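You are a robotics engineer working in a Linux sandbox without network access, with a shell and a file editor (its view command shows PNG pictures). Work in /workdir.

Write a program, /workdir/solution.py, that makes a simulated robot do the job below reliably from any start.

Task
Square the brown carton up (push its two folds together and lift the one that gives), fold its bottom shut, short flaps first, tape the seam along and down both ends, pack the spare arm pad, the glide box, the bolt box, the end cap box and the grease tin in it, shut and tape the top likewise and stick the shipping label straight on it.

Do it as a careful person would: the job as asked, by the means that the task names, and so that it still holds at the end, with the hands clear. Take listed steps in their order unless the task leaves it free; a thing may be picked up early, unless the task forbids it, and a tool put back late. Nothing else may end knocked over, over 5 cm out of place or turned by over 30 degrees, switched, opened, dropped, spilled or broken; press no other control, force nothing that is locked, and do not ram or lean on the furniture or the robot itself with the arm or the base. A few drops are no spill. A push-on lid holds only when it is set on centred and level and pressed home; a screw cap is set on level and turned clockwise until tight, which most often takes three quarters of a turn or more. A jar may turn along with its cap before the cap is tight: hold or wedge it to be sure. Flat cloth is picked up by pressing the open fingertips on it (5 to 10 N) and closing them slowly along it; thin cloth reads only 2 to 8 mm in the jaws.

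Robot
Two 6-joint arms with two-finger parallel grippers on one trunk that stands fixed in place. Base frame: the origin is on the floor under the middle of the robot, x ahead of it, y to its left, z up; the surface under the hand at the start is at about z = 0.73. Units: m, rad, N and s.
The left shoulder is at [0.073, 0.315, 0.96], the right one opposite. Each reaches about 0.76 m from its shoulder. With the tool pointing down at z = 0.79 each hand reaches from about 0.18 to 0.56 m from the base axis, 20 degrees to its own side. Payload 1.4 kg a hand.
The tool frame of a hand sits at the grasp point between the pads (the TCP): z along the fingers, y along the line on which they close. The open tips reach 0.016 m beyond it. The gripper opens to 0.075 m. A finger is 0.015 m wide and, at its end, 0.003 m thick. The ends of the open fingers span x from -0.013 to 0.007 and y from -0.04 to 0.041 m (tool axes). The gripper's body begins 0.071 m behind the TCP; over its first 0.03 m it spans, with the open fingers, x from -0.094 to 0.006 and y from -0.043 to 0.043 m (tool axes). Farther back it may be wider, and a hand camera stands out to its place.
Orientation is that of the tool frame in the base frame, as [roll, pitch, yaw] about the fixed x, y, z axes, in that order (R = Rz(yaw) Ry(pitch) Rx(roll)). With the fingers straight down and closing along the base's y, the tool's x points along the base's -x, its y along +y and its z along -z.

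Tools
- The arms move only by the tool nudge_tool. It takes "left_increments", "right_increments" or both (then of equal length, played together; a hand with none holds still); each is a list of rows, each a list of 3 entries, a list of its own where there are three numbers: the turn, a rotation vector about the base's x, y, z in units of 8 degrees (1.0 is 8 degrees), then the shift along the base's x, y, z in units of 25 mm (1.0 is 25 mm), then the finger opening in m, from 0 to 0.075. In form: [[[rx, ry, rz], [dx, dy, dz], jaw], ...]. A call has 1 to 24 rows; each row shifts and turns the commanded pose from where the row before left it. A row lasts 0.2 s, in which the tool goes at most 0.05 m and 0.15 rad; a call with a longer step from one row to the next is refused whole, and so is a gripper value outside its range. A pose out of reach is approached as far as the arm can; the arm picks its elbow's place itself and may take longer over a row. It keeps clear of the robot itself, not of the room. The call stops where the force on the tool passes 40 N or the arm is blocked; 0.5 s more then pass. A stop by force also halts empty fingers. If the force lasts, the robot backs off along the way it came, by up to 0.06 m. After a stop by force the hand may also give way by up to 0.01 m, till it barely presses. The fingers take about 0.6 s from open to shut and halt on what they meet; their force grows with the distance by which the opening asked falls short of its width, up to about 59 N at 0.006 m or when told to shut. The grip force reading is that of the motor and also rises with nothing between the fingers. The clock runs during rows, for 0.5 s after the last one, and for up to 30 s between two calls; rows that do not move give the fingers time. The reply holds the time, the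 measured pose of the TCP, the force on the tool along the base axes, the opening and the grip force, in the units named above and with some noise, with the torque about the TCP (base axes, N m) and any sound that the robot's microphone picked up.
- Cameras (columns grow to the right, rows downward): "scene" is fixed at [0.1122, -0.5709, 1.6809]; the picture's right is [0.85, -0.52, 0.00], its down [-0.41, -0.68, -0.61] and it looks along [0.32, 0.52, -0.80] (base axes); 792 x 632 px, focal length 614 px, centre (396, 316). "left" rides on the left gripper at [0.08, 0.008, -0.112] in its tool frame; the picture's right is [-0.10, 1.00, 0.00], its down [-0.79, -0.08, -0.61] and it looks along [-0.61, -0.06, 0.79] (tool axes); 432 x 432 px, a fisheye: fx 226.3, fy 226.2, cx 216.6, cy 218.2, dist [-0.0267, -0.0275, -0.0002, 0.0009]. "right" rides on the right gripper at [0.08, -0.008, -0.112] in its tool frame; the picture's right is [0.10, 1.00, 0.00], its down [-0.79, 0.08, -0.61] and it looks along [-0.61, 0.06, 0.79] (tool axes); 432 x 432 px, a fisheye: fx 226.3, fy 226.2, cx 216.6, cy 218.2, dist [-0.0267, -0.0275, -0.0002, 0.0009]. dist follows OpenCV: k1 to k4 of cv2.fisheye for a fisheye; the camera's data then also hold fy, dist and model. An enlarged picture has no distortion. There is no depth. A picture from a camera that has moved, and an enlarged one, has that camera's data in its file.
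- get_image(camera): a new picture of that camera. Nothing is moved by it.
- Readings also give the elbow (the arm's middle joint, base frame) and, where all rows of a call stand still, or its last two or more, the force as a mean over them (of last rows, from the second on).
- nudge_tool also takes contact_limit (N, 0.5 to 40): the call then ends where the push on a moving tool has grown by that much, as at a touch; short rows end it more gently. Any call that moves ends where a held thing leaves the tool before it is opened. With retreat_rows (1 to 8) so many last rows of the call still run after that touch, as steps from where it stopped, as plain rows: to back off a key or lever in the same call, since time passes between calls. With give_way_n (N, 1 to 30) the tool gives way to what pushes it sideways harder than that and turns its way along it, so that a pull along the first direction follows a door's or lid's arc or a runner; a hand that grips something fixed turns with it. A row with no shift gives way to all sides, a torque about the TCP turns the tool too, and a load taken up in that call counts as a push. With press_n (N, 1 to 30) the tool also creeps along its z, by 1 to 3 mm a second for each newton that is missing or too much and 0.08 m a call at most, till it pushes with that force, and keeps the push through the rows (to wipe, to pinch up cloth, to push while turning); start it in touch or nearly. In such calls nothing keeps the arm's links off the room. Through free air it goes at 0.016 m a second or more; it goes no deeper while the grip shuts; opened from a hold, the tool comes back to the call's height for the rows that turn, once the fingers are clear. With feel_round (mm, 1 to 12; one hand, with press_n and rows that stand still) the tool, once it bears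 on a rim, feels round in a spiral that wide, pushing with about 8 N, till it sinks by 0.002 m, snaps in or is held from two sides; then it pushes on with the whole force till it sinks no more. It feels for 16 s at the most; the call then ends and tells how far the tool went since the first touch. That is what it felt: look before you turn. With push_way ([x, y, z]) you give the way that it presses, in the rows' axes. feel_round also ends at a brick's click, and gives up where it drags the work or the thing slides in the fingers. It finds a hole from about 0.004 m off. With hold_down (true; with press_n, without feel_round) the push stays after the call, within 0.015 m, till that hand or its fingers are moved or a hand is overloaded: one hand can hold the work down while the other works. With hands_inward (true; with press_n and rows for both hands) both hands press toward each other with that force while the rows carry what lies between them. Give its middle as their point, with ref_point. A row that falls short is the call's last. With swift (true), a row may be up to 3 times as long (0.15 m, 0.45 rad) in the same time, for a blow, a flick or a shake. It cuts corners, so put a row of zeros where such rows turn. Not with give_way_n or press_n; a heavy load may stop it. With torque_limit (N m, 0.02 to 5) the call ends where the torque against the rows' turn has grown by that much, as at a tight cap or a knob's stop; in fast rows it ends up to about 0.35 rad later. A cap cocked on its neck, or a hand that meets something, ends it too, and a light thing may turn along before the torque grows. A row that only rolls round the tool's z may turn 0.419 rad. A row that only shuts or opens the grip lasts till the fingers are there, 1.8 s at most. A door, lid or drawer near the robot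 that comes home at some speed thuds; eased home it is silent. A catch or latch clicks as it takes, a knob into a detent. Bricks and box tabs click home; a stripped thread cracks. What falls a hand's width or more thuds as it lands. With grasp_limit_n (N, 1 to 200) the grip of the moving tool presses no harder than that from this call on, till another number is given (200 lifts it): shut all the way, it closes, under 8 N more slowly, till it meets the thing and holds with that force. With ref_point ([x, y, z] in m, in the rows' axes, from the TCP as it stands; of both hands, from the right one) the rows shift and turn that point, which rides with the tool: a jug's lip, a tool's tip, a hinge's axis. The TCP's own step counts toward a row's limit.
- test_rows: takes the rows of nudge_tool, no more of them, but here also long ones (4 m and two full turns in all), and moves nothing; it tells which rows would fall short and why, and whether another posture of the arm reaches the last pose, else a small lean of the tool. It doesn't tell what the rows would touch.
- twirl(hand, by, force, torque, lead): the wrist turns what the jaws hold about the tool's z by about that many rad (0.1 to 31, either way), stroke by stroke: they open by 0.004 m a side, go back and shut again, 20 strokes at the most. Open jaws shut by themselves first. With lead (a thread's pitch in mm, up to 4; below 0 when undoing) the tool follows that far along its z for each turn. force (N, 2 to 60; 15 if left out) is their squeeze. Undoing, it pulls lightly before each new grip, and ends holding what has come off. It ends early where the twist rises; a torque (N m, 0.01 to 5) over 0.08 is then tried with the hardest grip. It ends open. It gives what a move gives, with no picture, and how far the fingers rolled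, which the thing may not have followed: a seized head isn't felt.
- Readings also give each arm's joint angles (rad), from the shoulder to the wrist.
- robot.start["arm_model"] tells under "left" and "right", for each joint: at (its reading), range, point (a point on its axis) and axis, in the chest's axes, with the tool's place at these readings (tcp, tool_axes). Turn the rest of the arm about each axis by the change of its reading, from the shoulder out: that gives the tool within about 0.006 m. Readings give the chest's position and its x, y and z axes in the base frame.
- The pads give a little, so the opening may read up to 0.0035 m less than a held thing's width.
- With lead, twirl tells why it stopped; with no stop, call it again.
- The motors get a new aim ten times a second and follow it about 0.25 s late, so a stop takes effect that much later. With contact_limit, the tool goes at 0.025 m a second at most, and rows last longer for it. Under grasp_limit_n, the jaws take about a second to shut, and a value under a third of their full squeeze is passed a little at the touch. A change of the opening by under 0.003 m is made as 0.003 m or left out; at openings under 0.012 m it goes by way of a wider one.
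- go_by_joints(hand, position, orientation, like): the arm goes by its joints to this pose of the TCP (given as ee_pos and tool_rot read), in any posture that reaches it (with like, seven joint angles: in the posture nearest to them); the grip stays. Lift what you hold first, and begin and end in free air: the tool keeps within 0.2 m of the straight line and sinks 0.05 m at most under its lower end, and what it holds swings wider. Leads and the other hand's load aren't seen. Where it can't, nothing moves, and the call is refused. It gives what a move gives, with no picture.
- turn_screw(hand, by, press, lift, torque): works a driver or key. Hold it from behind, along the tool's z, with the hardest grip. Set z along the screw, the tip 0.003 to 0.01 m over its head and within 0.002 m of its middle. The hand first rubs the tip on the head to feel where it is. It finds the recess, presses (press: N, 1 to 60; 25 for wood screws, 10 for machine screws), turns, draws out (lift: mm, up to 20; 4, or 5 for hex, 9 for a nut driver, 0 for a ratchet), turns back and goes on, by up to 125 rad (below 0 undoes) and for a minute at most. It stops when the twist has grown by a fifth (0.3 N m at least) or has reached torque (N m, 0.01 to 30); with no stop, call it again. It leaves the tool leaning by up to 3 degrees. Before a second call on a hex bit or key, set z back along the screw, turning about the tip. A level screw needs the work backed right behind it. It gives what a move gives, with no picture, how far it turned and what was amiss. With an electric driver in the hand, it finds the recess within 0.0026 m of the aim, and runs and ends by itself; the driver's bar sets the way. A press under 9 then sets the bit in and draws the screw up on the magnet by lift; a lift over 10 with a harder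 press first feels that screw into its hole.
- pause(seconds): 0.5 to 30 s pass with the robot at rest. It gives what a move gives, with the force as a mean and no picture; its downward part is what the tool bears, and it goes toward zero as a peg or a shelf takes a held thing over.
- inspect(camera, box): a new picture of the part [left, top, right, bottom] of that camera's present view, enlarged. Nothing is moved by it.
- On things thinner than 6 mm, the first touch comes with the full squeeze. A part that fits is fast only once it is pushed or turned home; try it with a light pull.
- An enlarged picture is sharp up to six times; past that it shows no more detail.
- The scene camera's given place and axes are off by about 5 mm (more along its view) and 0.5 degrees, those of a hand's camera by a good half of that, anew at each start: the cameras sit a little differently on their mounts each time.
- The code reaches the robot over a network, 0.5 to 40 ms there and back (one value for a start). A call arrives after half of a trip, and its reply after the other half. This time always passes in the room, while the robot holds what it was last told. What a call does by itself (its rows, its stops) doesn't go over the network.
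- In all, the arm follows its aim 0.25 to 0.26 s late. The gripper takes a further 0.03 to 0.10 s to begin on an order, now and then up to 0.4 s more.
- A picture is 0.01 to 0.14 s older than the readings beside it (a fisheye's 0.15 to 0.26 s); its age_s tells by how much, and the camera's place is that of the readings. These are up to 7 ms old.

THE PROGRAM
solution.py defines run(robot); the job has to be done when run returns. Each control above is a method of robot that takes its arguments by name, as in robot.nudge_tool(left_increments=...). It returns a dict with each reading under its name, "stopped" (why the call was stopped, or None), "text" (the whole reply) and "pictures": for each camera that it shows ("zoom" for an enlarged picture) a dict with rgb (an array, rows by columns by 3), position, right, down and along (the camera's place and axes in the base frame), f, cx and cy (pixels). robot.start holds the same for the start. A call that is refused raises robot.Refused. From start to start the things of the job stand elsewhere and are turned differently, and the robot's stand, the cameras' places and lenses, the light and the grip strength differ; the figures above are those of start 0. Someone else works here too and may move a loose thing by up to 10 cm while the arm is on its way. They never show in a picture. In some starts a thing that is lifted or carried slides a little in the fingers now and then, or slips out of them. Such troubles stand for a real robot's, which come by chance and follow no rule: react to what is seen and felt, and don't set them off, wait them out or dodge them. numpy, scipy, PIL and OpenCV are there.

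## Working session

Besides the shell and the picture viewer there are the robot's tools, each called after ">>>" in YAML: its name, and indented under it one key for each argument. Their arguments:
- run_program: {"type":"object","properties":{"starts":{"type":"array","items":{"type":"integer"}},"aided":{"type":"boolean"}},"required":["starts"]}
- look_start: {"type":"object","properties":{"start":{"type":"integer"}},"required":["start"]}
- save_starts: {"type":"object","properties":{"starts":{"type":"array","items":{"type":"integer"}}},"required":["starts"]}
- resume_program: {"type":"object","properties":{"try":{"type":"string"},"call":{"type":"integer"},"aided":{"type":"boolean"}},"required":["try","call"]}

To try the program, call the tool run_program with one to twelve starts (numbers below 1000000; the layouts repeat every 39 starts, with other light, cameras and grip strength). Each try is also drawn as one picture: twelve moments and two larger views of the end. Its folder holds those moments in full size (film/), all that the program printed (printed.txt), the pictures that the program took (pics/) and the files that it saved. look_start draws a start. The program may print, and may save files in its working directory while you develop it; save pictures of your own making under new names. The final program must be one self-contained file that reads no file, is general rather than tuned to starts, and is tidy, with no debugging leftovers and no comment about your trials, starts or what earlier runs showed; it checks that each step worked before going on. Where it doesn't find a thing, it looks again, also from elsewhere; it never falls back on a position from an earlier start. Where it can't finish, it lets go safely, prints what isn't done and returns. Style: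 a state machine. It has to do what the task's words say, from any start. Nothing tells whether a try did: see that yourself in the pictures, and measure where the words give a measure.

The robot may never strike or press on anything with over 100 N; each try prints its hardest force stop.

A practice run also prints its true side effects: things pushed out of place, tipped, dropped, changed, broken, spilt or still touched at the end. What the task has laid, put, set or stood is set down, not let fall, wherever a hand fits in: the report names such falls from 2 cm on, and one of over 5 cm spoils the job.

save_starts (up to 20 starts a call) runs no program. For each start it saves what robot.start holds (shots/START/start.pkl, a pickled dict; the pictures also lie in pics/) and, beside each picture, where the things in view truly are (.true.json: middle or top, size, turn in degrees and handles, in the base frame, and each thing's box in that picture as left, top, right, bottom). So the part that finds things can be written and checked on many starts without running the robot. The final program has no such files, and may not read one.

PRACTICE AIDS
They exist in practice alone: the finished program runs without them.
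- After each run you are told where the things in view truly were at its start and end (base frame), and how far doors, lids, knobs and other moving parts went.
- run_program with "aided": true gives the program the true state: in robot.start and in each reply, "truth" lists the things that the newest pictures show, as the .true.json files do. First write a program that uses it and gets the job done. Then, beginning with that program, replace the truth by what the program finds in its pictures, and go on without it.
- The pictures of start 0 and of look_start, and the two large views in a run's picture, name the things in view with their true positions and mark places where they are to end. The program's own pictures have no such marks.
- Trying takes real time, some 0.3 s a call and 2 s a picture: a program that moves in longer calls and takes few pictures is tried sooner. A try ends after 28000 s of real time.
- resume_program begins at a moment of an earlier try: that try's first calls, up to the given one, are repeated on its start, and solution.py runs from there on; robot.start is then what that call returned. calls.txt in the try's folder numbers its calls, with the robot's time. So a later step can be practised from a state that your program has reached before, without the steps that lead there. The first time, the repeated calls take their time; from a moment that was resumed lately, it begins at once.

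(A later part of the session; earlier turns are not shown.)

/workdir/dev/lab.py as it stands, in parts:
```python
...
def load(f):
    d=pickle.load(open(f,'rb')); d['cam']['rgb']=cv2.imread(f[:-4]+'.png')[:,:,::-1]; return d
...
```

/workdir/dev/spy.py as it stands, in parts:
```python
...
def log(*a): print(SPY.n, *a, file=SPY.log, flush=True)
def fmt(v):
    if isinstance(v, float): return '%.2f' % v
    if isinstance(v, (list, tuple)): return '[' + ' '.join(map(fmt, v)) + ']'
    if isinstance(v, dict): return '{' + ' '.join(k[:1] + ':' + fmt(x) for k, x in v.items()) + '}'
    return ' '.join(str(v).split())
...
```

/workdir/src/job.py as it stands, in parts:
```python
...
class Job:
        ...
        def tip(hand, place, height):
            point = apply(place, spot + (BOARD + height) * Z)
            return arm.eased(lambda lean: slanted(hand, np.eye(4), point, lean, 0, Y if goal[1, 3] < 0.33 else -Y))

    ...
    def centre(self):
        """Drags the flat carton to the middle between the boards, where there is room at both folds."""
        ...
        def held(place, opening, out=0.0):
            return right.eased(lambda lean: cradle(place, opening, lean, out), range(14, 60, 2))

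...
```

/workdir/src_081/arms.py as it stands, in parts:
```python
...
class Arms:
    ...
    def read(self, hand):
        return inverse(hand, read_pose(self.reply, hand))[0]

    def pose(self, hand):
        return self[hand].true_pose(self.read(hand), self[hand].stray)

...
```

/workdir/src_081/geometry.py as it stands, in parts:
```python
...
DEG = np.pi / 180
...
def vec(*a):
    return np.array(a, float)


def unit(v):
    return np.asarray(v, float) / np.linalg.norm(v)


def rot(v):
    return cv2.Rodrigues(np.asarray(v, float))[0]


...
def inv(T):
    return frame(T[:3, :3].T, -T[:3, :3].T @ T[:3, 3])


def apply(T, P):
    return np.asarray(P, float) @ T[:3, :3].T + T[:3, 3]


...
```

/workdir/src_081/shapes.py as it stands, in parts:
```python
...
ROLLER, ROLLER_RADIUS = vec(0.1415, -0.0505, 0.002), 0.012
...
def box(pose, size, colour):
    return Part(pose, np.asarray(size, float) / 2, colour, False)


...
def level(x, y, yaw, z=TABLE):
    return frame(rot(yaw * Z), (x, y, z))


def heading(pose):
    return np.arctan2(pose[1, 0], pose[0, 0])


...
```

```bash
cd /workdir && grep -n "gun" dev/common.py | head -8; cat >> dev/spy.py <<'E'
ROLLERS = False
@guarded
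def true_roller(centre):
    if not (ROLLERS and SPY.box): return
    A = SPY.job.arms; SPY.get_image(camera='scene'); t = SPY.truth['red tape gun']; G = A.pose('right') @ A['right'].held.pose
    c, h = vec(*t['centre']), vec(*t['handles'][0]); a, b = unit(G[:3, :3] @ vec(-0.094, -0.016, 0)), unit(SPY.gauge[:3, :3] @ (h - c))
    R = rot(np.cross(a, b)) @ G[:3, :3]; p = apply(SPY.gauge, c) + R @ ROLLER; K = SPY.gauge @ SPY.box[0]
    C = level(*K[:2, 3], heading(centre) + ((np.arctan2(K[1, 1], K[0, 1]) - np.arctan2(centre[1, 1], centre[0, 1]) + np.pi / 2) % np.pi - np.pi / 2), K[2, 3])
    log('     true roll', fmt((apply(inv(C), p) * 1000).round().astype(int)), 'gun err', fmt((centre[:3, :3].T @ (p - A.tip('right')) * 1000).round().astype(int)), 'swivel', fmt((centre[:3, :3].T @ np.cross(a, b) / DEG).round().astype(int)), 'carton moved', fmt((centre[:3, :3].T @ (C - centre)[:3, 3] * 1000).round().astype(int)), '%.1f' % ((heading(C) - heading(centre)) / DEG))
E
python3 - <<'E'
import pickle
for s in (0,13,1,2,18):
    m=pickle.load(open(f'/workdir/runs/081_start{s}/marks.pkl','rb')) if 0 else None
E
grep -hE "== (tape|fold_long)" runs/081_start{0,1,2,13,18}/log.txt
```

```text
22:NAMES={'order board':('order board',90),'packing board':('packing board',90),'label feeder':('feeder',90),'shipping label':('label',90),'red tape gun':('gun',0)}
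27:        if n in SHAPES: P[n]=frame(rot(Z*(t.get('yaw',0)+a)*DEG),t['centre'])@shift(0.005*(n=='feeder')*np.sign(np.cos((t.get('yaw',0)+a)*DEG)),0,0 if n in('gun','label') else -SHAPES[n][0].half[2])
45:    if 'packing board' not in P and 'gun' in P: P['packing board']=level(*P['gun'][:2,3],heading(P['gun']))@shift(0.0065,-0.086,0); P['packing board guessed']=P['packing board']
53:        P.setdefault('packing board',B); P.setdefault('gun',B@shift(-0.0065,0.086,BOARD+GUN_HEIGHT)); P.setdefault('feeder',B@shift(0.0453,-0.07,BOARD))
189 == fold_long t=276
219 == tape t=314
332 == tape t=453
669 == fold_long t=927
699 == tape t=966
802 == tape t=1092
187 == fold_long t=267
217 == tape t=305
614 == fold_long t=838
644 == tape t=875
749 == tape t=1002
854 == tape t=1124
959 == tape t=1247
190 == fold_long t=278
220 == tape t=316
331 == tape t=455
442 == tape t=589
546 == tape t=715
886 == fold_long t=1180
916 == tape t=1219
1029 == tape t=1358
238 == fold_long t=316
268 == tape t=355
655 == fold_long t=889
685 == tape t=928
789 == tape t=1056
894 == tape t=1183
999 == tape t=1309
189 == fold_long t=280
219 == tape t=319
529 == fold_long t=761
559 == tape t=800
665 == tape t=931
```

```bash
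cd /workdir && python3 dev/build.py stop=lay_gun ROLLERS=True && X='roll |ribs|down[0-9]|grip [lr]' dev/g 081_start7 "== centre" 190 | head -120
```

```text
47 == centre t=74
50 carton met [0.76] at 0.374 -0.001 25 open 2 flaps 0/0/-0/0 err [-1.4 0.7 -0.1] -0.1 tilt 0 open 2.0 bot 0/0/0/-0
54 carton met [0.71] at 0.375 -0.002 25 open 2 flaps 0/0/-1/0 err [-0.9 -0.1 -0.1] -0.3 tilt 0 open 2.0 bot 0/0/0/-0
57   haul lag [ 6. 4. -1. 3.] pull [0. 0. 0. 0.]
58   haul lag [-1. 3. -2. 3.] pull [ 0.5 0.3 -0.1 0.2]
59   haul lag [-3. 2. -0. 3.] pull [ 0.5 0.6 -0.3 0.6]
60   haul lag [-1. 2. 1. 2.] pull [ 0.2 0.8 -0.4 0.8]
61   haul lag [-2. 1. 1. 1.] pull [ 0.1 1. -0.3 1. ]
66 carton met [0.63] at 0.490 -0.005 1 open 2 flaps -0/0/-1/0 err [-1.1 0.6 -0. ] -0.3 tilt 0 open 2.0 bot 0/0/0/-0
66 == squeeze t=92
70 carton met [0.53] at 0.493 -0.006 0 open 2 flaps -0/0/-0/0 err [ 1.3 -0.1 -0. ] -0.7 tilt -0 open 2.0 bot 0/0/0/-0
77 clamp left [-26.5 129.5 -0.6] right [ -33.2 -285.3 5.2] floor -0.94 over 6.12 span 414.86
79 clamp left [-26.5 129.5 -0.7] right [ -32.9 -285.8 7.7] floor -0.94 over 8.64 span 415.35
81    f4 nearer 1.6 T[0.493 -0.085 0.737] a[1.00 0.01 -0.00] b1 tilt 0 open 2.0 bot 0/0/0/-0 F [ 0 -4 -3] [ 0 4 -1]
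83    f7 nearer 1.7 T[0.493 -0.085 0.737] a[1.00 0.01 0.00] b1 tilt -0 open 2.0 bot 0/0/0/-0 F [ 0 -7 -3] [0 7 0]
85    f7 nearer 2.0 T[0.495 -0.084 0.748] a[1.00 0.02 -0.01] b1 tilt -3 open 2.0 bot 0/0/0/-0 F [ 0 -7 -4] [ 0 7 -1]
87    f10 nearer 2.1 T[0.495 -0.084 0.748] a[1.00 0.02 -0.01] b1 tilt -3 open 2.0 bot 0/0/0/-0 F [ 0 -10 -4] [ 0 10 -1]
89    f13 nearer 1.8 T[0.495 -0.084 0.749] a[1.00 0.02 -0.00] b1 tilt -3 open 2.0 bot 0/0/0/-0 F [ 0 -14 -4] [ 0 14 -1]
91    f17 nearer 1.5 T[0.496 -0.084 0.750] a[1.00 0.02 -0.00] b1 tilt -4 open 2.0 bot 0/0/0/-0 F [ 0 -17 -4] [ 0 17 -2]
95    gave nearer 2.9 T[0.497 -0.078 0.781] a[1.00 0.03 -0.00] b2 tilt -12 open 2.0 bot 0/0/0/-0 F [ 0 -7 -4] [ 0 10 -2]
101 carton met [0.72 0.29] at 0.490 -0.003 0 open 2 flaps -0/-0/-0/0 err [-1.7 -2.3 0.3] -0.3 tilt -0 open 2.0 bot 0/0/0/0
102    TROUBLE squeeze the carton didn't give T[0.492 -0.086 0.737] a[1.00 0.01 0.00] b0 tilt -0 open 2.0 bot 0/0/0/0 F [0 0 0] [ 0 -1 4]
102 == recover t=124
111 carton met [0.71 0.76 0.30 0.32 0.29] at 0.490 -0.002 1 open -0 flaps -0/-0/-0/0 err [-0.6 -1. -3.7] 0.2 tilt -0 open 2.0 bot 0/0/0/0
111 == centre t=136
114 carton met [0.71] at 0.490 -0.001 1 open -0 flaps -0/-0/-0/0 err [-0.2 -0.1 -3.7] 0.3 tilt -0 open 2.0 bot 0/0/0/0
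114 == squeeze t=136
118 carton met [0.42 0.42] at 0.493 0.001 -0 open -0 flaps -0/-0/-0/0 err [ 0.1 1.5 -3.6] -0.8 tilt -0 open 2.0 bot 0/0/0/0
125 clamp left [-29.8 127.2 -0.4] right [ -30.2 -287.2 6.7] floor -0.64 over 7.38 span 414.43
127 clamp left [-29.8 127.1 -0.4] right [ -30.4 -287.1 8.2] floor -0.64 over 8.84 span 414.21
129    f4 nearer 0.7 T[0.493 -0.081 0.737] a[1.00 0.00 0.00] b0 tilt 0 open 2.0 bot 0/0/0/0 F [ 0 -4 -5] [0 4 1]
131    f7 nearer 1.3 T[0.493 -0.080 0.737] a[1.00 0.00 0.00] b0 tilt 0 open 2.0 bot 0/0/0/0 F [ 0 -7 -5] [0 7 1]
133    f7 nearer 1.6 T[0.493 -0.080 0.747] a[1.00 0.00 -0.00] b0 tilt -3 open 2.0 bot 0/0/0/0 F [ 0 -7 -5] [0 7 1]
135    f10 nearer 1.4 T[0.494 -0.080 0.748] a[1.00 0.01 -0.00] b0 tilt -3 open 2.0 bot 0/0/0/0 F [ 0 -11 -6] [ 0 10 0]
137    f12 nearer 1.2 T[0.494 -0.080 0.749] a[1.00 0.01 -0.00] b0 tilt -3 open 2.0 bot 0/0/0/0 F [ 0 -14 -6] [ 0 13 0]
139    f15 nearer 2.3 T[0.494 -0.079 0.749] a[1.00 0.01 0.00] b0 tilt 0 open 10.4 bot 0/0/0/0 F [ 0 -16 -6] [ 0 15 0]
141    f18 nearer 1.9 T[0.494 -0.079 0.750] a[1.00 0.01 -0.00] b1 tilt 0 open 11.2 bot 0/0/0/0 F [ 0 -19 -6] [ 0 18 -1]
143    f21 nearer 2.1 T[0.495 -0.078 0.752] a[1.00 0.01 0.00] b1 tilt 0 open 12.2 bot 0/0/0/0 F [ 0 -22 -6] [ 0 21 -2]
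147    gave nearer 17.9 T[0.495 -0.066 0.782] a[1.00 0.01 -0.00] b1 tilt 0 open 34.5 bot 0/0/0/0 F [ 0 -8 -5] [ 0 7 -1]
150    upright T[0.495 -0.006 0.820] a[1.00 0.01 -0.02] b0 tilt -0 open 84.2 bot 0/0/0/0 F [ 0 -2 -5] [ 0 2 -2]
156 carton met [0.63 0.64] at 0.494 0.002 -1 open 19 flaps -1/-0/-1/-0 err [ 0.4 -1.2 0.7] -0.8 tilt 0 open 18.8 bot 0/0/0/0
156 == square_up t=184
160 carton met [0.61] at 0.494 0.002 -1 open 18 flaps -1/-0/-1/-1 err [ 0.2 -0.6 -0. ] -0.7 tilt 0 open 18.8 bot 0/0/0/0
170    ninety T[0.494 0.003 0.820] a[1.00 0.01 -0.00] b1 tilt 1 open 88.4 bot 0/0/0/0 F [ 0 -1 -4] [ 1 3 -3]
175 carton met [0.60] at 0.491 -0.038 3 open 86 flaps -1/-0/-1/-0 err [-0.7 2.8 -5.5] -0.2 tilt 3 open 88.9 bot 0/0/0/0
177    shifted T[0.496 -0.041 0.822] a[1.00 0.10 -0.00] b6 tilt 2 open 93.8 bot 0/0/0/0 F [ 0 -3 3] [ 0 5 -9]
180    alone T[0.491 -0.032 0.818] a[0.99 0.11 0.00] b6 tilt 0 open 93.6 bot 0/0/0/0 F [0 0 1] [ 0 2 -4]
182    114 T[0.487 0.001 0.810] a[0.99 0.11 0.00] b6 tilt -0 open 116.2 bot 0/0/0/0 F [0 0 1] [ 0 -1 -4]
184    over T[0.487 0.028 0.793] a[0.99 0.11 -0.00] b6 tilt -0 open 135.0 bot 0/0/0/0 F [0 0 0] [ 1 1 -5]
189 carton met [0.26 0.40 0.73 0.63] at 0.492 -0.031 6 open 83 flaps -1/-1/-1/-0 err [-1.1 2.1 0.5] -0.1 tilt -0 open 83.3 bot 0/0/0/0
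189 == stand_up t=223
191    ! nudge_tool {'left hand out of reach, approached as far as the arm can': "row 9 (row 9: the arm would meet the robot's body; short by 0.014 m and 0.052 rad)"}
192    TROUBLE stand_up a hand fell short of its place T[0.496 -0.053 0.816] a[0.99 0.10 0.00] b6 tilt 0 open 75.8 bot 0/0/2/0 F [0 0 0] [0 0 0]
192 == recover t=234
196    ! nudge_tool {'left hand out of reach, approached as far as the arm can': "row 1 (row 1: the arm would meet the robot's body; short by 0.027 m and 0.035 rad)", 'right hand out of reac
197    TROUBLE recover a hand fell short of its place T[0.496 -0.053 0.816] a[0.99 0.10 0.00] b6 tilt 0 open 75.8 bot 0/0/2/0 F [0 0 0] [0 0 0]
197 == recover t=239
201    ! nudge_tool {'left hand out of reach, approached as far as the arm can': "row 1 (row 1: the arm would meet the robot's body; short by 0.029 m and 0.035 rad)", 'right hand out of reac
202    TROUBLE recover a hand fell short of its place T[0.496 -0.053 0.816] a[0.99 0.10 0.00] b6 tilt 0 open 75.8 bot 0/0/2/0 F [0 0 0] [0 0 0]
202 == recover t=245
206    ! nudge_tool {'left hand out of reach, approached as far as the arm can': "row 1 (row 1: the arm would meet the robot's body; short by 0.029 m and 0.035 rad)", 'right hand out of reac
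207    TROUBLE recover a hand fell short of its place T[0.496 -0.053 0.816] a[0.99 0.10 0.00] b6 tilt 0 open 75.8 bot 0/0/2/0 F [0 0 0] [0 0 0]
207 == recover t=250
211    ! nudge_tool {'left hand out of reach, approached as far as the arm can': "row 1 (row 1: the arm would meet the robot's body; short by 0.03 m and 0.035 rad)", 'right hand out of reach
212    TROUBLE recover a hand fell short of its place T[0.496 -0.053 0.816] a[0.99 0.10 0.00] b6 tilt 0 open 75.8 bot 0/0/2/0 F [0 0 0] [0 0 0]
212 == give_up t=255
216    ! nudge_tool {'left hand out of reach, approached as far as the arm can': "row 1 (row 1: the arm would meet the robot's body; short by 0.028 m and 0.035 rad)", 'right hand out of reac
217    TROUBLE give_up a hand fell short of its place T[0.496 -0.053 0.816] a[0.99 0.10 0.00] b6 tilt 0 open 75.8 bot 0/0/2/0 F [0 0 0] [0 0 0]
217 == None t=260 rss 301
```

>>> run_program:
  starts: [1,2,13,18]
  aided: true

```text
start 1: the program ran to its end; ended at 422 s after 365 calls; force stops 0; side effects: tape gun is still touched; picture: runs/082_start1/film.png
truly, at the start (base frame, m): brown carton middle [0.439, 0.037, 0.732], turned -100.0 degrees; spare arm pad middle [0.496, 0.353, 0.754], turned 81.0 degrees; brown carton inside top [0.395, 0.045, 0.818], turned -100.0 degrees; glide box middle [0.698, 0.281, 0.761], turned 81.0 degrees; bolt box middle [0.603, 0.29, 0.757], turned 81.0 degrees; end cap box middle [0.712, 0.375, 0.759], turned 171.0 degrees; grease tin middle [0.608, 0.386, 0.757], turned 81.0 degrees; shipping label middle [0.539, -0.485, 0.817], turned -83.0 degrees; red tape gun middle [0.499, -0.333, 0.771], turned 7.0 degrees; packing board middle [0.516, -0.417, 0.736], turned -83.0 degrees; label feeder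 middle [0.565, -0.482, 0.779], turned -83.0 degrees; brown carton right bottom flap middle [0.314, -0.148, 0.735], turned to -0.0 degrees (shut 90.0, open 0.0); teal work t-shirt middle [0.477, 0.623, 0.774], its own corners (two of the hem, then the upper outer ends) [[0.383, 0.614, 0.734], [0.487, 0.642, 0.732], [0.396, 0.494, 0.742], [0.408, 0.682, 0.731]], the middle of its top edge [0.587, 0.59, 0.734], 12% lying open; brown carton back bottom flap middle [0.316, -0.113, 0.742], turned to 0.0 degrees (shut 90.0, open 0.0); brown carton back wall middle [0.408, -0.13, 0.742], turned to 178.0 degrees (shut 90.0, open 0.0); brown carton back top flap middle [0.501, -0.147, 0.742], turned to 0.0 degrees (shut 90.0, open 0.0)
truly, at the end (base frame, m): brown carton middle [0.379, -0.08, 0.866], turned -33.0 degrees; spare arm pad middle [0.496, 0.353, 0.754], turned 81.0 degrees; brown carton inside top [0.426, -0.007, 0.911], turned -33.0 degrees; glide box middle [0.698, 0.281, 0.761], turned 81.0 degrees; bolt box middle [0.603, 0.29, 0.757], turned 81.0 degrees; end cap box middle [0.712, 0.375, 0.759], turned 171.0 degrees; grease tin middle [0.608, 0.386, 0.757], turned 81.0 degrees; shipping label middle [0.539, -0.485, 0.817], turned -83.0 degrees; red tape gun middle [0.269, 0.094, 1.113], turned -26.0 degrees; brown carton left bottom flap middle [0.361, 0.033, 0.911], turned to 93.1 degrees (shut 90.0, open 0.0); brown carton left wall middle [0.325, 0.057, 0.866], turned to 88.1 degrees (shut 90.0, open 0.0); teal work t-shirt middle [0.477, 0.623, 0.774], its own corners (two of the hem, then the upper outer ends) [[0.383, 0.614, 0.734], [0.487, 0.642, 0.732], [0.396, 0.494, 0.742], [0.408, 0.682, 0.731]], the middle of its top edge [0.587, 0.59, 0.734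], 12% lying open; brown carton front bottom flap middle [0.402, -0.044, 0.917], turned to 90.3 degrees (shut 90.0, open 0.0); brown carton back bottom flap middle [0.454, 0.027, 0.917], turned to 90.3 degrees (shut 90.0, open 0.0); order board middle [0.59, 0.338, 0.736], turned 81.0 degrees; brown carton back wall middle [0.477, 0.063, 0.866], turned to 91.9 degrees (shut 90.0, open 0.0)
truly, parts that move: brown carton right bottom flap turns from 90 (shut) to 0 (open) degrees: -0 at the start, -1 to 148.9 on the way, 91.2 at the end; brown carton back bottom flap turns from 90 (shut) to 0 (open) degrees: 0 at the start, -1.5 to 90.3 on the way, 90.3 at the end; brown carton back wall turns from 90 (shut) to 0 (open) degrees: 178 at the start, 45 to 178 on the way, 91.9 at the end; brown carton back top flap turns from 90 (shut) to 0 (open) degrees: 0 at the start, 0 to 1.7 on the way, 0.1 at the end; brown carton right wall turns from 90 (shut) to 0 (open) degrees: 2 at the start, 2 to 135 on the way, 88.3 at the end; brown carton left bottom flap turns from 90 (shut) to 0 (open) degrees: 0 at the start, -0.9 to 152.6 on the way, 93.1 at the end; brown carton left wall turns from 90 (shut) to 0 (open) degrees: 2 at the start, 2 to 97.8 on the way, 88.1 at the end; brown carton front bottom flap turns from 90 (shut) to 0 (open) degrees: 0 at the start, -2.1 to 90.4 on the way, 90.3 at the end
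Not done: pack the spare arm pad, pack the glide box, pack the bolt box, pack the end cap box, pack the grease tin, put the order board back, fold the top shut, tape the top, put the tape gun back, stick the label on.

start 2: the program ran to its end; ended at 415 s after 349 calls; force stops 0; side effects: tape gun is still touched; picture: runs/082_start2/film.png
truly, at the start (base frame, m): brown carton middle [0.418, 0.022, 0.732], turned -82.0 degrees; spare arm pad middle [0.763, 0.298, 0.754], turned -86.0 degrees; brown carton inside top [0.374, 0.016, 0.818], turned -82.0 degrees; glide box middle [0.551, 0.322, 0.761], turned -86.0 degrees; bolt box middle [0.645, 0.334, 0.757], turned -86.0 degrees; end cap box middle [0.558, 0.227, 0.759], turned 4.0 degrees; grease tin middle [0.662, 0.24, 0.757], turned -86.0 degrees; shipping label middle [0.533, -0.491, 0.817], turned -86.0 degrees; brown carton back bottom flap middle [0.347, -0.159, 0.742], turned to 0.0 degrees (shut 90.0, open 0.0); brown carton back wall middle [0.44, -0.146, 0.742], turned to 178.0 degrees (shut 90.0, open 0.0); brown carton front bottom flap middle [0.325, 0.01, 0.732], turned to 0.0 degrees (shut 90.0, open 0.0); brown carton left bottom flap middle [0.324, 0.045, 0.739], turned to 0.0 degrees (shut 90.0, open 0.0); teal work t-shirt middle [0.477, 0.622, 0.774], its own corners (two of the hem, then the upper outer ends) [[0.383, 0.614, 0.734], [0.488, 0.642, 0.732], [0.397, 0.494, 0.742], [0.408, 0.682, 0.731]], the middle of its top edge [0.588, 0.59, 0.734], 12% lying open; brown carton left wall middle [0.413, 0.057, 0.739], turned to 2.0 degrees (shut 90.0, open 0.0); brown carton back top flap middle [0.533, -0.134, 0.742], turned to 0.0 degrees (shut 90.0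, open 0.0); brown carton front top flap middle [0.511, 0.035, 0.732], turned to 0.0 degrees (shut 90.0, open 0.0)
truly, at the end (base frame, m): brown carton middle [0.422, -0.11, 0.866], turned -21.0 degrees; spare arm pad middle [0.763, 0.298, 0.754], turned -86.0 degrees; brown carton inside top [0.452, -0.029, 0.911], turned -21.0 degrees; glide box middle [0.551, 0.322, 0.761], turned -86.0 degrees; bolt box middle [0.645, 0.334, 0.757], turned -86.0 degrees; end cap box middle [0.558, 0.228, 0.759], turned 3.0 degrees; grease tin middle [0.662, 0.24, 0.757], turned -86.0 degrees; shipping label middle [0.533, -0.491, 0.817], turned -86.0 degrees; red tape gun middle [0.283, 0.083, 1.116], turned -35.0 degrees; brown carton left bottom flap middle [0.381, -0.004, 0.912], turned to 92.2 degrees (shut 90.0, open 0.0); brown carton left wall middle [0.341, 0.013, 0.866], turned to 87.9 degrees (shut 90.0, open 0.0); teal work t-shirt middle [0.477, 0.622, 0.774], its own corners (two of the hem, then the upper outer ends) [[0.383, 0.614, 0.734], [0.488, 0.642, 0.732], [0.397, 0.494, 0.742], [0.408, 0.682, 0.731]], the middle of its top edge [0.588, 0.59, 0.734], 12% lying open; brown carton back bottom flap middle [0.474, 0.01, 0.917], turned to 90.3 degrees (shut 90.0, open 0.0); brown carton front bottom flap middle [0.437, -0.07, 0.917], turned to 90.3 degrees (shut 90.0, open 0.0); brown carton back wall middle [0.489, 0.05, 0.866], turned to 92.1 degrees (shut 90.0, open 0.0); brown carton left top flap middle [0.341, 0.013, 0.777], turned to 0.0 degrees (shut 90.0, open 0.0)
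truly, parts that move: brown carton back bottom flap turns from 90 (shut) to 0 (open) degrees: 0 at the start, -1.9 to 90.3 on the way, 90.3 at the end; brown carton back wall turns from 90 (shut) to 0 (open) degrees: 178 at the start, 45 to 178 on the way, 92.1 at the end; brown carton front bottom flap turns from 90 (shut) to 0 (open) degrees: 0 at the start, -2.6 to 90.3 on the way, 90.3 at the end; brown carton left bottom flap turns from 90 (shut) to 0 (open) degrees: 0 at the start, -2.7 to 151.5 on the way, 92.2 at the end; brown carton left wall turns from 90 (shut) to 0 (open) degrees: 2 at the start, 2 to 135 on the way, 87.9 at the end; brown carton back top flap turns from 90 (shut) to 0 (open) degrees: 0 at the start, -0.5 to 1.5 on the way, -0.3 at the end; brown carton front top flap turns from 90 (shut) to 0 (open) degrees: 0 at the start, 0 to 2.6 on the way, 1.9 at the end; brown carton right bottom flap turns from 90 (shut) to 0 (open) degrees: -0 at the start, -0.5 to 148.9 on the way, 90.8 at the end
Not done: pack the spare arm pad, pack the glide box, pack the bolt box, pack the end cap box, pack the grease tin, put the order board back, fold the top shut, tape the top, put the tape gun back, stick the label on.

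start 13: the program ran to its end; ended at 483 s after 422 calls; force stops 0; side effects: tape gun is still touched; picture: runs/082_start13/film.png
truly, at the start (base frame, m): brown carton middle [0.421, -0.042, 0.732], turned -89.0 degrees; spare arm pad middle [0.422, 0.282, 0.754], turned 93.0 degrees; brown carton inside top [0.376, -0.043, 0.818], turned -89.0 degrees; glide box middle [0.634, 0.255, 0.761], turned 93.0 degrees; bolt box middle [0.539, 0.244, 0.757], turned 93.0 degrees; end cap box middle [0.628, 0.349, 0.759], turned -177.0 degrees; grease tin middle [0.524, 0.338, 0.757], turned 93.0 degrees; shipping label middle [0.517, -0.55, 0.817], turned -91.0 degrees; brown carton back bottom flap middle [0.33, -0.213, 0.742], turned to 0.0 degrees (shut 90.0, open 0.0); brown carton front bottom flap middle [0.327, -0.044, 0.732], turned to 0.0 degrees (shut 90.0, open 0.0); brown carton left bottom flap middle [0.331, -0.008, 0.739], turned to 0.0 degrees (shut 90.0, open 0.0); teal work t-shirt middle [0.477, 0.572, 0.774], its own corners (two of the hem, then the upper outer ends) [[0.383, 0.564, 0.734], [0.488, 0.592, 0.732], [0.397, 0.444, 0.742], [0.408, 0.632, 0.731]], the middle of its top edge [0.588, 0.54, 0.734], 12% lying open; brown carton back wall middle [0.423, -0.212, 0.742], turned to 178.0 degrees (shut 90.0, open 0.0); brown carton left wall middle [0.42, -0.007, 0.739], turned to 2.0 degrees (shut 90.0, open 0.0); brown carton back top flap middle [0.517, -0.211, 0.742], turned to 0.0 degrees (shut 90.0, open 0.0); brown carton front top flap middle [0.515, -0.041, 0.732], turned to 0.0 degrees (shut 90.0, open 0.0)
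truly, at the end (base frame, m): brown carton middle [0.405, -0.111, 0.866], turned -34.0 degrees; spare arm pad middle [0.422, 0.282, 0.754], turned 93.0 degrees; brown carton inside top [0.454, -0.039, 0.911], turned -34.0 degrees; glide box middle [0.634, 0.255, 0.761], turned 93.0 degrees; bolt box middle [0.539, 0.244, 0.757], turned 93.0 degrees; end cap box middle [0.628, 0.349, 0.759], turned -177.0 degrees; grease tin middle [0.524, 0.338, 0.757], turned 93.0 degrees; shipping label middle [0.517, -0.55, 0.817], turned -91.0 degrees; red tape gun middle [0.269, -0.43, 0.967], turned 177.0 degrees; teal work t-shirt middle [0.477, 0.572, 0.774], its own corners (two of the hem, then the upper outer ends) [[0.383, 0.564, 0.734], [0.488, 0.592, 0.732], [0.397, 0.444, 0.742], [0.408, 0.632, 0.731]], the middle of its top edge [0.588, 0.54, 0.734], 12% lying open; packing board middle [0.503, -0.48, 0.736], turned -91.0 degrees; label feeder middle [0.543, -0.55, 0.779], turned -91.0 degrees; order board middle [0.517, 0.288, 0.736], turned 93.0 degrees; brown carton front bottom flap middle [0.429, -0.075, 0.917], turned to 90.3 degrees (shut 90.0, open 0.0); brown carton front top flap middle [0.405, -0.111, 0.773], turned to 0.4 degrees (shut 90.0, open 0.0); brown carton right bottom flap middle [0.522, -0.084, 0.911], turned to 93.3 degrees (shut 90.0, open 0.0)
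truly, parts that move: brown carton back bottom flap turns from 90 (shut) to 0 (open) degrees: 0 at the start, 0 to 90.4 on the way, 90.3 at the end; brown carton front bottom flap turns from 90 (shut) to 0 (open) degrees: 0 at the start, 0 to 90.4 on the way, 90.3 at the end; brown carton left bottom flap turns from 90 (shut) to 0 (open) degrees: 0 at the start, -0.8 to 153.3 on the way, 93.3 at the end; brown carton back wall turns from 90 (shut) to 0 (open) degrees: 178 at the start, 45 to 178 on the way, 92.2 at the end; brown carton left wall turns from 90 (shut) to 0 (open) degrees: 2 at the start, 2 to 96.2 on the way, 87.8 at the end; brown carton back top flap turns from 90 (shut) to 0 (open) degrees: 0 at the start, 0 to 2.2 on the way, 0.4 at the end; brown carton front top flap turns from 90 (shut) to 0 (open) degrees: 0 at the start, 0 to 2.2 on the way, 0.4 at the end; brown carton left top flap turns from 90 (shut) to 0 (open) degrees: 0 at the start, 0 to 0.1 on the way, 0.1 at the end
squeeze: the carton didn't give
tape: the tape didn't stick all the way
Not done: tape the bottom, pack the spare arm pad, pack the glide box, pack the bolt box, pack the end cap box, pack the grease tin, put the order board back, fold the top shut, tape the top, put the tape gun back, stick the label on.

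start 18: the program ran to its end; ended at 426 s after 352 calls; force stops 0; side effects: tape gun is still touched; picture: runs/082_start18/film.png
truly, at the start (base frame, m): brown carton middle [0.422, 0.003, 0.732], turned -58.0 degrees; spare arm pad middle [0.556, 0.267, 0.754], turned -96.0 degrees; brown carton inside top [0.385, -0.021, 0.818], turned -58.0 degrees; glide box middle [0.351, 0.328, 0.761], turned -96.0 degrees; bolt box middle [0.446, 0.324, 0.757], turned -96.0 degrees; end cap box middle [0.341, 0.234, 0.759], turned -6.0 degrees; grease tin middle [0.446, 0.228, 0.757], turned -96.0 degrees; shipping label middle [0.485, -0.565, 0.817], turned -90.0 degrees; brown carton front bottom flap middle [0.343, -0.047, 0.732], turned to 0.0 degrees (shut 90.0, open 0.0); brown carton left bottom flap middle [0.328, -0.015, 0.739], turned to 0.0 degrees (shut 90.0, open 0.0); brown carton back bottom flap middle [0.434, -0.19, 0.742], turned to 0.0 degrees (shut 90.0, open 0.0); brown carton left wall middle [0.404, 0.033, 0.739], turned to 2.0 degrees (shut 90.0, open 0.0); brown carton right bottom flap middle [0.456, -0.218, 0.735], turned to -0.0 degrees (shut 90.0, open 0.0); brown carton back wall middle [0.513, -0.14, 0.742], turned to 178.0 degrees (shut 90.0, open 0.0); brown carton right wall middle [0.532, -0.17, 0.735], turned to 2.0 degrees (shut 90.0, open 0.0); teal work t-shirt middle [0.427, 0.573, 0.774], its own corners (two of the hem, then the upper outer ends) [[0.333, 0.564, 0.734], [0.437, 0.592, 0.732], [0.346, 0.444, 0.742], [0.358, 0.632, 0.731]], the middle of its top edge [0.537, 0.54, 0.734], 12% lying open
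truly, at the end (base frame, m): brown carton middle [0.368, -0.111, 0.866], turned -37.0 degrees; spare arm pad middle [0.556, 0.267, 0.754], turned -96.0 degrees; brown carton inside top [0.42, -0.041, 0.911], turned -37.0 degrees; glide box middle [0.351, 0.328, 0.761], turned -96.0 degrees; bolt box middle [0.446, 0.324, 0.757], turned -96.0 degrees; end cap box middle [0.341, 0.234, 0.759], turned -6.0 degrees; shipping label middle [0.485, -0.565, 0.817], turned -90.0 degrees; red tape gun middle [0.272, 0.076, 1.116], turned -35.0 degrees; teal work t-shirt middle [0.427, 0.573, 0.774], its own corners (two of the hem, then the upper outer ends) [[0.333, 0.564, 0.734], [0.437, 0.592, 0.732], [0.346, 0.444, 0.742], [0.358, 0.632, 0.731]], the middle of its top edge [0.537, 0.54, 0.734], 12% lying open; brown carton left bottom flap middle [0.358, 0.003, 0.912], turned to 92.1 degrees (shut 90.0, open 0.0); order board middle [0.461, 0.277, 0.736], turned -96.0 degrees; brown carton left wall middle [0.325, 0.03, 0.866], turned to 87.8 degrees (shut 90.0, open 0.0); brown carton front bottom flap middle [0.394, -0.076, 0.917], turned to 90.3 degrees (shut 90.0, open 0.0); brown carton back bottom flap middle [0.451, -0.01, 0.917], turned to 90.4 degrees (shut 90.0, open 0.0); brown carton back wall middle [0.477, 0.024, 0.866], turned to 92.2 degrees (shut 90.0, open 0.0); brown carton left top flap middle [0.325, 0.03, 0.777], turned to -0.0 degrees (shut 90.0, open 0.0)
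truly, parts that move: brown carton front bottom flap turns from 90 (shut) to 0 (open) degrees: 0 at the start, -2.3 to 90.4 on the way, 90.3 at the end; brown carton left bottom flap turns from 90 (shut) to 0 (open) degrees: 0 at the start, -0.8 to 151.2 on the way, 92.1 at the end; brown carton back bottom flap turns from 90 (shut) to 0 (open) degrees: 0 at the start, -1.5 to 90.4 on the way, 90.4 at the end; brown carton left wall turns from 90 (shut) to 0 (open) degrees: 2 at the start, 2 to 97.1 on the way, 87.8 at the end; brown carton right bottom flap turns from 90 (shut) to 0 (open) degrees: -0 at the start, -0.4 to 155.7 on the way, 95.1 at the end; brown carton back wall turns from 90 (shut) to 0 (open) degrees: 178 at the start, 45 to 178 on the way, 92.2 at the end; brown carton right wall turns from 90 (shut) to 0 (open) degrees: 2 at the start, 2 to 135 on the way, 87.7 at the end; brown carton left top flap turns from 90 (shut) to 0 (open) degrees: 0 at the start, 0 to 0 on the way, -0 at the end
Not done: pack the spare arm pad, pack the glide box, pack the bolt box, pack the end cap box, pack the grease tin, put the order board back, fold the top shut, tape the top, put the tape gun back, stick the label on.
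```

```bash
cd /workdir && cat > dev/r <<'E'
#!/usr/bin/env python3
# r RUN [k]: the k-th taping, compact
import sys,re
L=open(f'/workdir/runs/{sys.argv[1]}/log.txt').read().splitlines(); ks=[i for i,l in enumerate(L) if '== tape' in l or i==0]
k=int(sys.argv[2]) if len(sys.argv)>2 else -1; out=[]
for l in L[ks[k]+1:]:
    if '==' in l: break
    if 'true roll' in l: out[-1]+=' |'+re.sub(r' +',' ',l.split('true roll')[1]).replace('gun err','g').replace('swivel','s').replace('carton moved','c').replace('[ ','[')
    elif ' roll ' in l: out.append(re.sub(r' +',' ',l).replace(' roll to','').replace('[ ','[').replace(' heard','').replace('extra','x').replace('steer','st').replace('off ',''))
    elif 'taped' in l or 'TROUBLE' in l or ' held ' in l or 'carton met' in l: out.append(l[:105])
print('\n'.join(out))
E
chmod +x dev/r; grep -h taped runs/082_start*/log.txt; dev/r 082_start13
```

```text
361 taped rips [3 12 3] snaps [0 0 0] cut 49
408 taped rips [3 12 2] snaps [0 0 0] cut 53
348 taped rips [3 12 3] snaps [0 0 0] cut 49
345 taped rips [3 12 3] snaps [0 0 0] cut 49
292 held met [0.44 0.44 0.51 0.12 0.19] moved [ 1. -0.8 3.8] turned [ 0.1 3.5 -0.9] gun at 0.606 -0.190 1
292 carton met [0.57] at 0.438 -0.051 49 open 89 flaps 55/87/52/89 err [-0.3 1.3 0.8] -0.5 tilt 0 open 87
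299 held met [0.45 0.42 0.46 0.08 0.08] moved [ 0.8 0.4 -0.5] turned [-0.1 0. -0.1] gun at 0.606 -0.190 1
299 carton met [0.52] at 0.439 -0.049 49 open 89 flaps 90/90/90/90 err [-1.4 1.9 0.8] 0.1 tilt 0 open 87.
302 [-136 3] [0 -4 2] st [0 0 0] F [1.8 3. -2.3] x 0.00  | [5 -138 7] g [5 -1 0] s [-1 -4 1] c [-1 -2 -1] -0.1
304 [-136 3] [0 0 0] st [0 0 -1] F [1.3 5.8 -1.8] x 0.00 rip | [5 -138 5] g [4 -4 1] s [-1 -4 1] c [-1 -2 -1] -0.1
306 [-136 12] [-1 0 -5] st [0 0 -1] F [1. 6. -1.6] x 0.08  | [3 -140 7] g [3 -6 -1] s [-2 -4 1] c [-1 -2 -1] -0.0
308 [-136 21] [-1 1 -3] st [1 0 1] F [1.1 6. -1.6] x 0.08 rip | [3 -140 19] g [4 -7 0] s [-2 -4 1] c [0 -2 -1] 0.0
310 [-136 30] [-1 1 -1] st [1 0 2] F [1.3 6. -1.8] x 0.09  | [2 -139 30] g [2 -6 0] s [-1 -3 1] c [0 -2 -1] 0.0
312 [-136 37] [-1 1 -1] st [2 0 3] F [1.4 6. -1.7] x 0.10 rip | [4 -137 37] g [4 -4 0] s [-1 -4 1] c [0 -2 -1] 0.0
314 [-136 42] [-1 1 -4] st [2 0 3] F [0.9 6.1 -1.4] x 0.10  | [4 -137 40] g [4 -4 1] s [-1 -4 1] c [0 -2 -1] 0.0
316 [-138 43] [1 -4 4] st [3 0 5] F [0.9 0.2 -1.1] x 0.00  | [4 -138 50] g [3 2 2] s [0 -3 1] c [0 -2 -1] 0.0
318 [-138 67] [5 -2 5] st [2 2 4] F [-0.1 0.1 -0.5] x 0.00  | [10 -134 74] g [5 4 1] s [0 -4 1] c [0 -2 -1] 0.0
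320 [-127 72] [2 3 8] st [0 3 1] F [0.7 -0.2 -1.2] x 0.00  | [6 -118 81] g [3 4 1] s [0 -3 1] c [-1 -2 -1] 0.0
322 [-112 70] [-2 3 2] st [-1 2 -3] F [1.2 -0.3 -1. ] x 0.00  | [4 -103 73] g [5 4 0] s [0 -4 1] c [-1 -2 -1] 0.1
324 [-112 67] [-7 4 -5] st [-1 0 -4] F [2.4 -0.2 -5.9] x 0.00 rip | [1 -103 64] g [7 3 2] s [-1 -4 1] c [-1 -2 -1] 0.1
326 [-112 67] [-5 3 -9] st [3 -2 0] F [0.7 0. -7.9] x 0.00  | [2 -102 64] g [6 4 6] s [0 -4 1] c [-1 -2 -1] 0.1
328 [-102 67] [-4 -2 -7] st [5 -3 0] F [1.5 0.1 -8.5] x 0.04 rip | [4 -99 64] g [7 3 3] s [-1 -4 1] c [-1 -2 -1] 0.1
330 [-92 67] [-3 -2 -7] st [7 -2 0] F [2. 0.2 -8.8] x -0.19  | [2 -88 64] g [5 3 3] s [0 -3 1] c [-1 -2 -1] 0.1
332 [-82 67] [-2 -2 -7] st [9 -2 0] F [1.7 0.3 -7.9] x -0.57  | [5 -78 64] g [6 3 3] s [0 -4 1] c [-1 -2 -1] 0.1
334 [-72 67] [-1 -2 -7] st [10 -1 0] F [1.6 0.3 -7.8] x -0.52 rip | [4 -70 64] g [5 2 2] s [-1 -3 1] c [-1 -2 -1] 0.1
336 [-62 67] [0 -3 -7] st [10 1 0] F [1.3 0.4 -7.8] x -0.41  | [7 -59 64] g [7 3 3] s [0 -4 1] c [-1 -2 -1] 0.1
338 [-52 67] [1 -2 -6] st [10 2 0] F [1.5 0.4 -8. ] x -0.32 rip | [7 -49 64] g [6 2 3] s [-1 -4 1] c [-1 -2 -1] 0.1
340 [-42 67] [0 -1 -7] st [10 3 0] F [1.3 0.4 -7.9] x -0.33 rip | [7 -39 64] g [6 2 3] s [-1 -4 1] c [-1 -2 -1] 0.1
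342 [-32 67] [0 -2 -6] st [10 3 0] F [1.5 0.5 -8.3] x -0.29  | [5 -30 64] g [5 2 3] s [-1 -3 1] c [-1 -2 -1] 0.1
344 [-22 67] [1 -1 -6] st [10 4 0] F [1.4 0.4 -8.1] x -0.42 rip | [6 -18 64] g [4 2 2] s [-1 -3 1] c [-1 -2 -1] 0.1
346 [-12 67] [0 0 -6] st [9 5 0] F [1.3 0.4 -7.9] x -0.49  | [6 -6 64] g [6 3 3] s [0 -4 1] c [-1 -2 -1] 0.1
348 [-2 67] [-1 -1 -6] st [9 5 0] F [1.4 0.5 -8.1] x -0.44 rip | [7 1 64] g [7 2 2] s [-1 -4 1] c [-1 -2 -1] 0.1
354 held met [0.40 0.40 0.38 0.12 0.07] moved [-0.2 -0. -3.8] turned [-0.3 -1.6 -0.1] gun at 0.464 -0.067
354 carton met [0.48] at 0.439 -0.048 49 open 89 flaps 91/90/91/90 err [1.3 1.7 0.7] -0.6 tilt 0 open 87.
357 [8 67] [1 7 -5] st [10 5 0] F [0.9 -0.1 -8.5] x 0.00  | [8 19 64] g [4 4 2] s [0 -2 1] c [-2 0 -1] 0.6
359 [18 67] [0 2 -5] st [9 2 0] F [1.9 -0.4 -9.2] x -0.23 rip | [8 24 64] g [6 4 0] s [-1 -3 1] c [-2 0 -1] 0.6
361 [28 67] [-1 1 -5] st [9 1 0] F [1.5 -0.3 -8.1] x -0.81  | [4 33 64] g [3 4 1] s [-1 -1 1] c [-2 0 -1] 0.6
363 [38 67] [-2 0 -5] st [10 0 0] F [1.5 -0.3 -7.7] x -0.84 rip | [5 43 64] g [4 5 1] s [0 -2 1] c [-2 0 -1] 0.7
365 [48 67] [3 -5 -6] st [11 0 0] F [0.3 0.3 -6.7] x -0.67  | [11 46 64] g [6 2 2] s [-1 -2 1] c [-2 0 -1] 0.7
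367 [58 67] [3 -3 -6] st [10 2 0] F [-0.2 0.6 -6.9] x -0.00  | [9 58 64] g [3 3 2] s [-1 -1 1] c [-2 0 -1] 0.7
369 [68 67] [1 -1 -5] st [8 4 0] F [-0.3 0.6 -7.3] x 0.54 rip | [11 68 65] g [7 2 3] s [-2 -2 2] c [-2 0 -1] 0.7
371 [78 67] [1 -2 -5] st [8 5 0] F [-0.5 0.8 -7.5] x 0.89  | [7 78 65] g [4 2 3] s [-2 -1 1] c [-2 0 -1] 0.7
373 [88 67] [0 -3 -5] st [7 6 0] F [-1. 1.3 -7.2] x 1.12 rip | [8 87 65] g [4 2 2] s [-2 -1 2] c [-2 0 -1] 0.7
375 [98 67] [0 -3 -4] st [7 7 0] F [-1.2 1.5 -7.7] x 1.50  | [9 96 65] g [6 2 1] s [-2 -2 2] c [-2 0 -1] 0.7
377 [108 67] [0 -2 -4] st [7 9 0] F [-1.3 1.7 -7.5] x 1.63 rip | [8 108 65] g [4 2 1] s [-2 -1 2] c [-2 0 -1] 0.7
379 [108 69] [2 5 -1] st [7 10 0] F [0.4 0.2 0.2] x 0.00  | [10 120 65] g [4 7 -4] s [-1 -1 2] c [-2 0 -1] 0.7
381 [130 70] [2 7 -5] st [6 7 1] F [0.2 0.2 1. ] x 0.00  | [11 143 62] g [5 7 -4] s [-1 -1 2] c [-2 0 -1] 0.7
383 [141 57] [5 6 3] st [4 4 3] F [0.3 0.1 0.9] x 0.00  | [14 154 57] g [6 7 -4] s [-1 -1 2] c [-2 0 -1] 0.7
385 [141 41] [2 0 1] st [2 1 1] F [-0.1 0.7 1.3] x 0.00  | [11 147 40] g [6 6 -3] s [-1 -1 2] c [-2 0 -1] 0.7
387 [139 41] [2 1 1] st [1 1 1] F [-0.6 1. 1.8] x 0.00  | [13 145 41] g [7 4 -2] s [-2 -1 2] c [-2 0 -1] 0.7
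389 [136 41] [-5 -12 5] st [0 0 0] F [-0.4 -1.4 0.6] x 0.00  | [5 135 42] g [6 11 -5] s [-1 -1 2] c [-2 0 -1] 0.7
391 [136 41] [-6 -14 3] st [3 0 -3] F [0.6 -4.7 0.6] x 0.00 rip | [5 134 41] g [8 12 -4] s [0 -1 3] c [-2 0 -1] 0.9
393 [136 33] [-3 -14 2] st [6 0 -4] F [0.9 -5.9 -0.2] x 0.66 rip | [8 133 34] g [8 11 -2] s [-1 -1 3] c [-2 0 -1] 0.9
395 [136 25] [-2 -15 5] st [7 0 -6] F [1.8 -6.6 -1.3] x 0.73  | [12 134 27] g [10 12 -3] s [-1 -2 3] c [-1 -1 -1] 1.2
397 [136 16] [0 -14 1] st [8 0 -8] F [1.3 -6.2 -1.3] x 0.41  | [14 134 15] g [9 11 -3] s [-1 -2 3] c [-1 -1 -1] 1.3
399 [136 8] [1 -14 1] st [8 0 -8] F [1.1 -6. -1.4] x 0.32  | [14 134 7] g [8 11 -3] s [-1 -1 3] c [-1 -1 -1] 1.3
401 [136 0] [-3 -21 1] st [8 0 -9] F [0.7 -6.4 -0.4] x 1.80  | [13 134 -1] g [9 11 -2] s [-1 -1 3] c [9 -9 -1] 7.0
403 [136 0] [1 -20 2] st [9 0 -9] F [0.4 -3.7 -0.8] x 0.00  | [17 135 -3] g [8 11 -5] s [0 -2 3] c [9 -9 -1] 7.0
405 [136 0] [1 -21 1] st [9 0 -10] F [1.2 -4.4 -2.1] x 0.00  | [16 135 -3] g [7 12 -5] s [0 -2 2] c [9 -9 -1] 7.0
407 [136 0] [2 -20 0] st [8 0 -10] F [1.4 -4.4 -2.3] x 0.00 snap | [16 136 -3] g [7 11 -4] s [-1 -2 2] c [9 -9 -1] 7.0
408 taped rips [3 12 2] snaps [0 0 0] cut 53
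413    TROUBLE tape the tape didn't stick all the way T[0.451 -0.046 0.866] a[-0.00 -0.00 -1.00] b56 tilt
```

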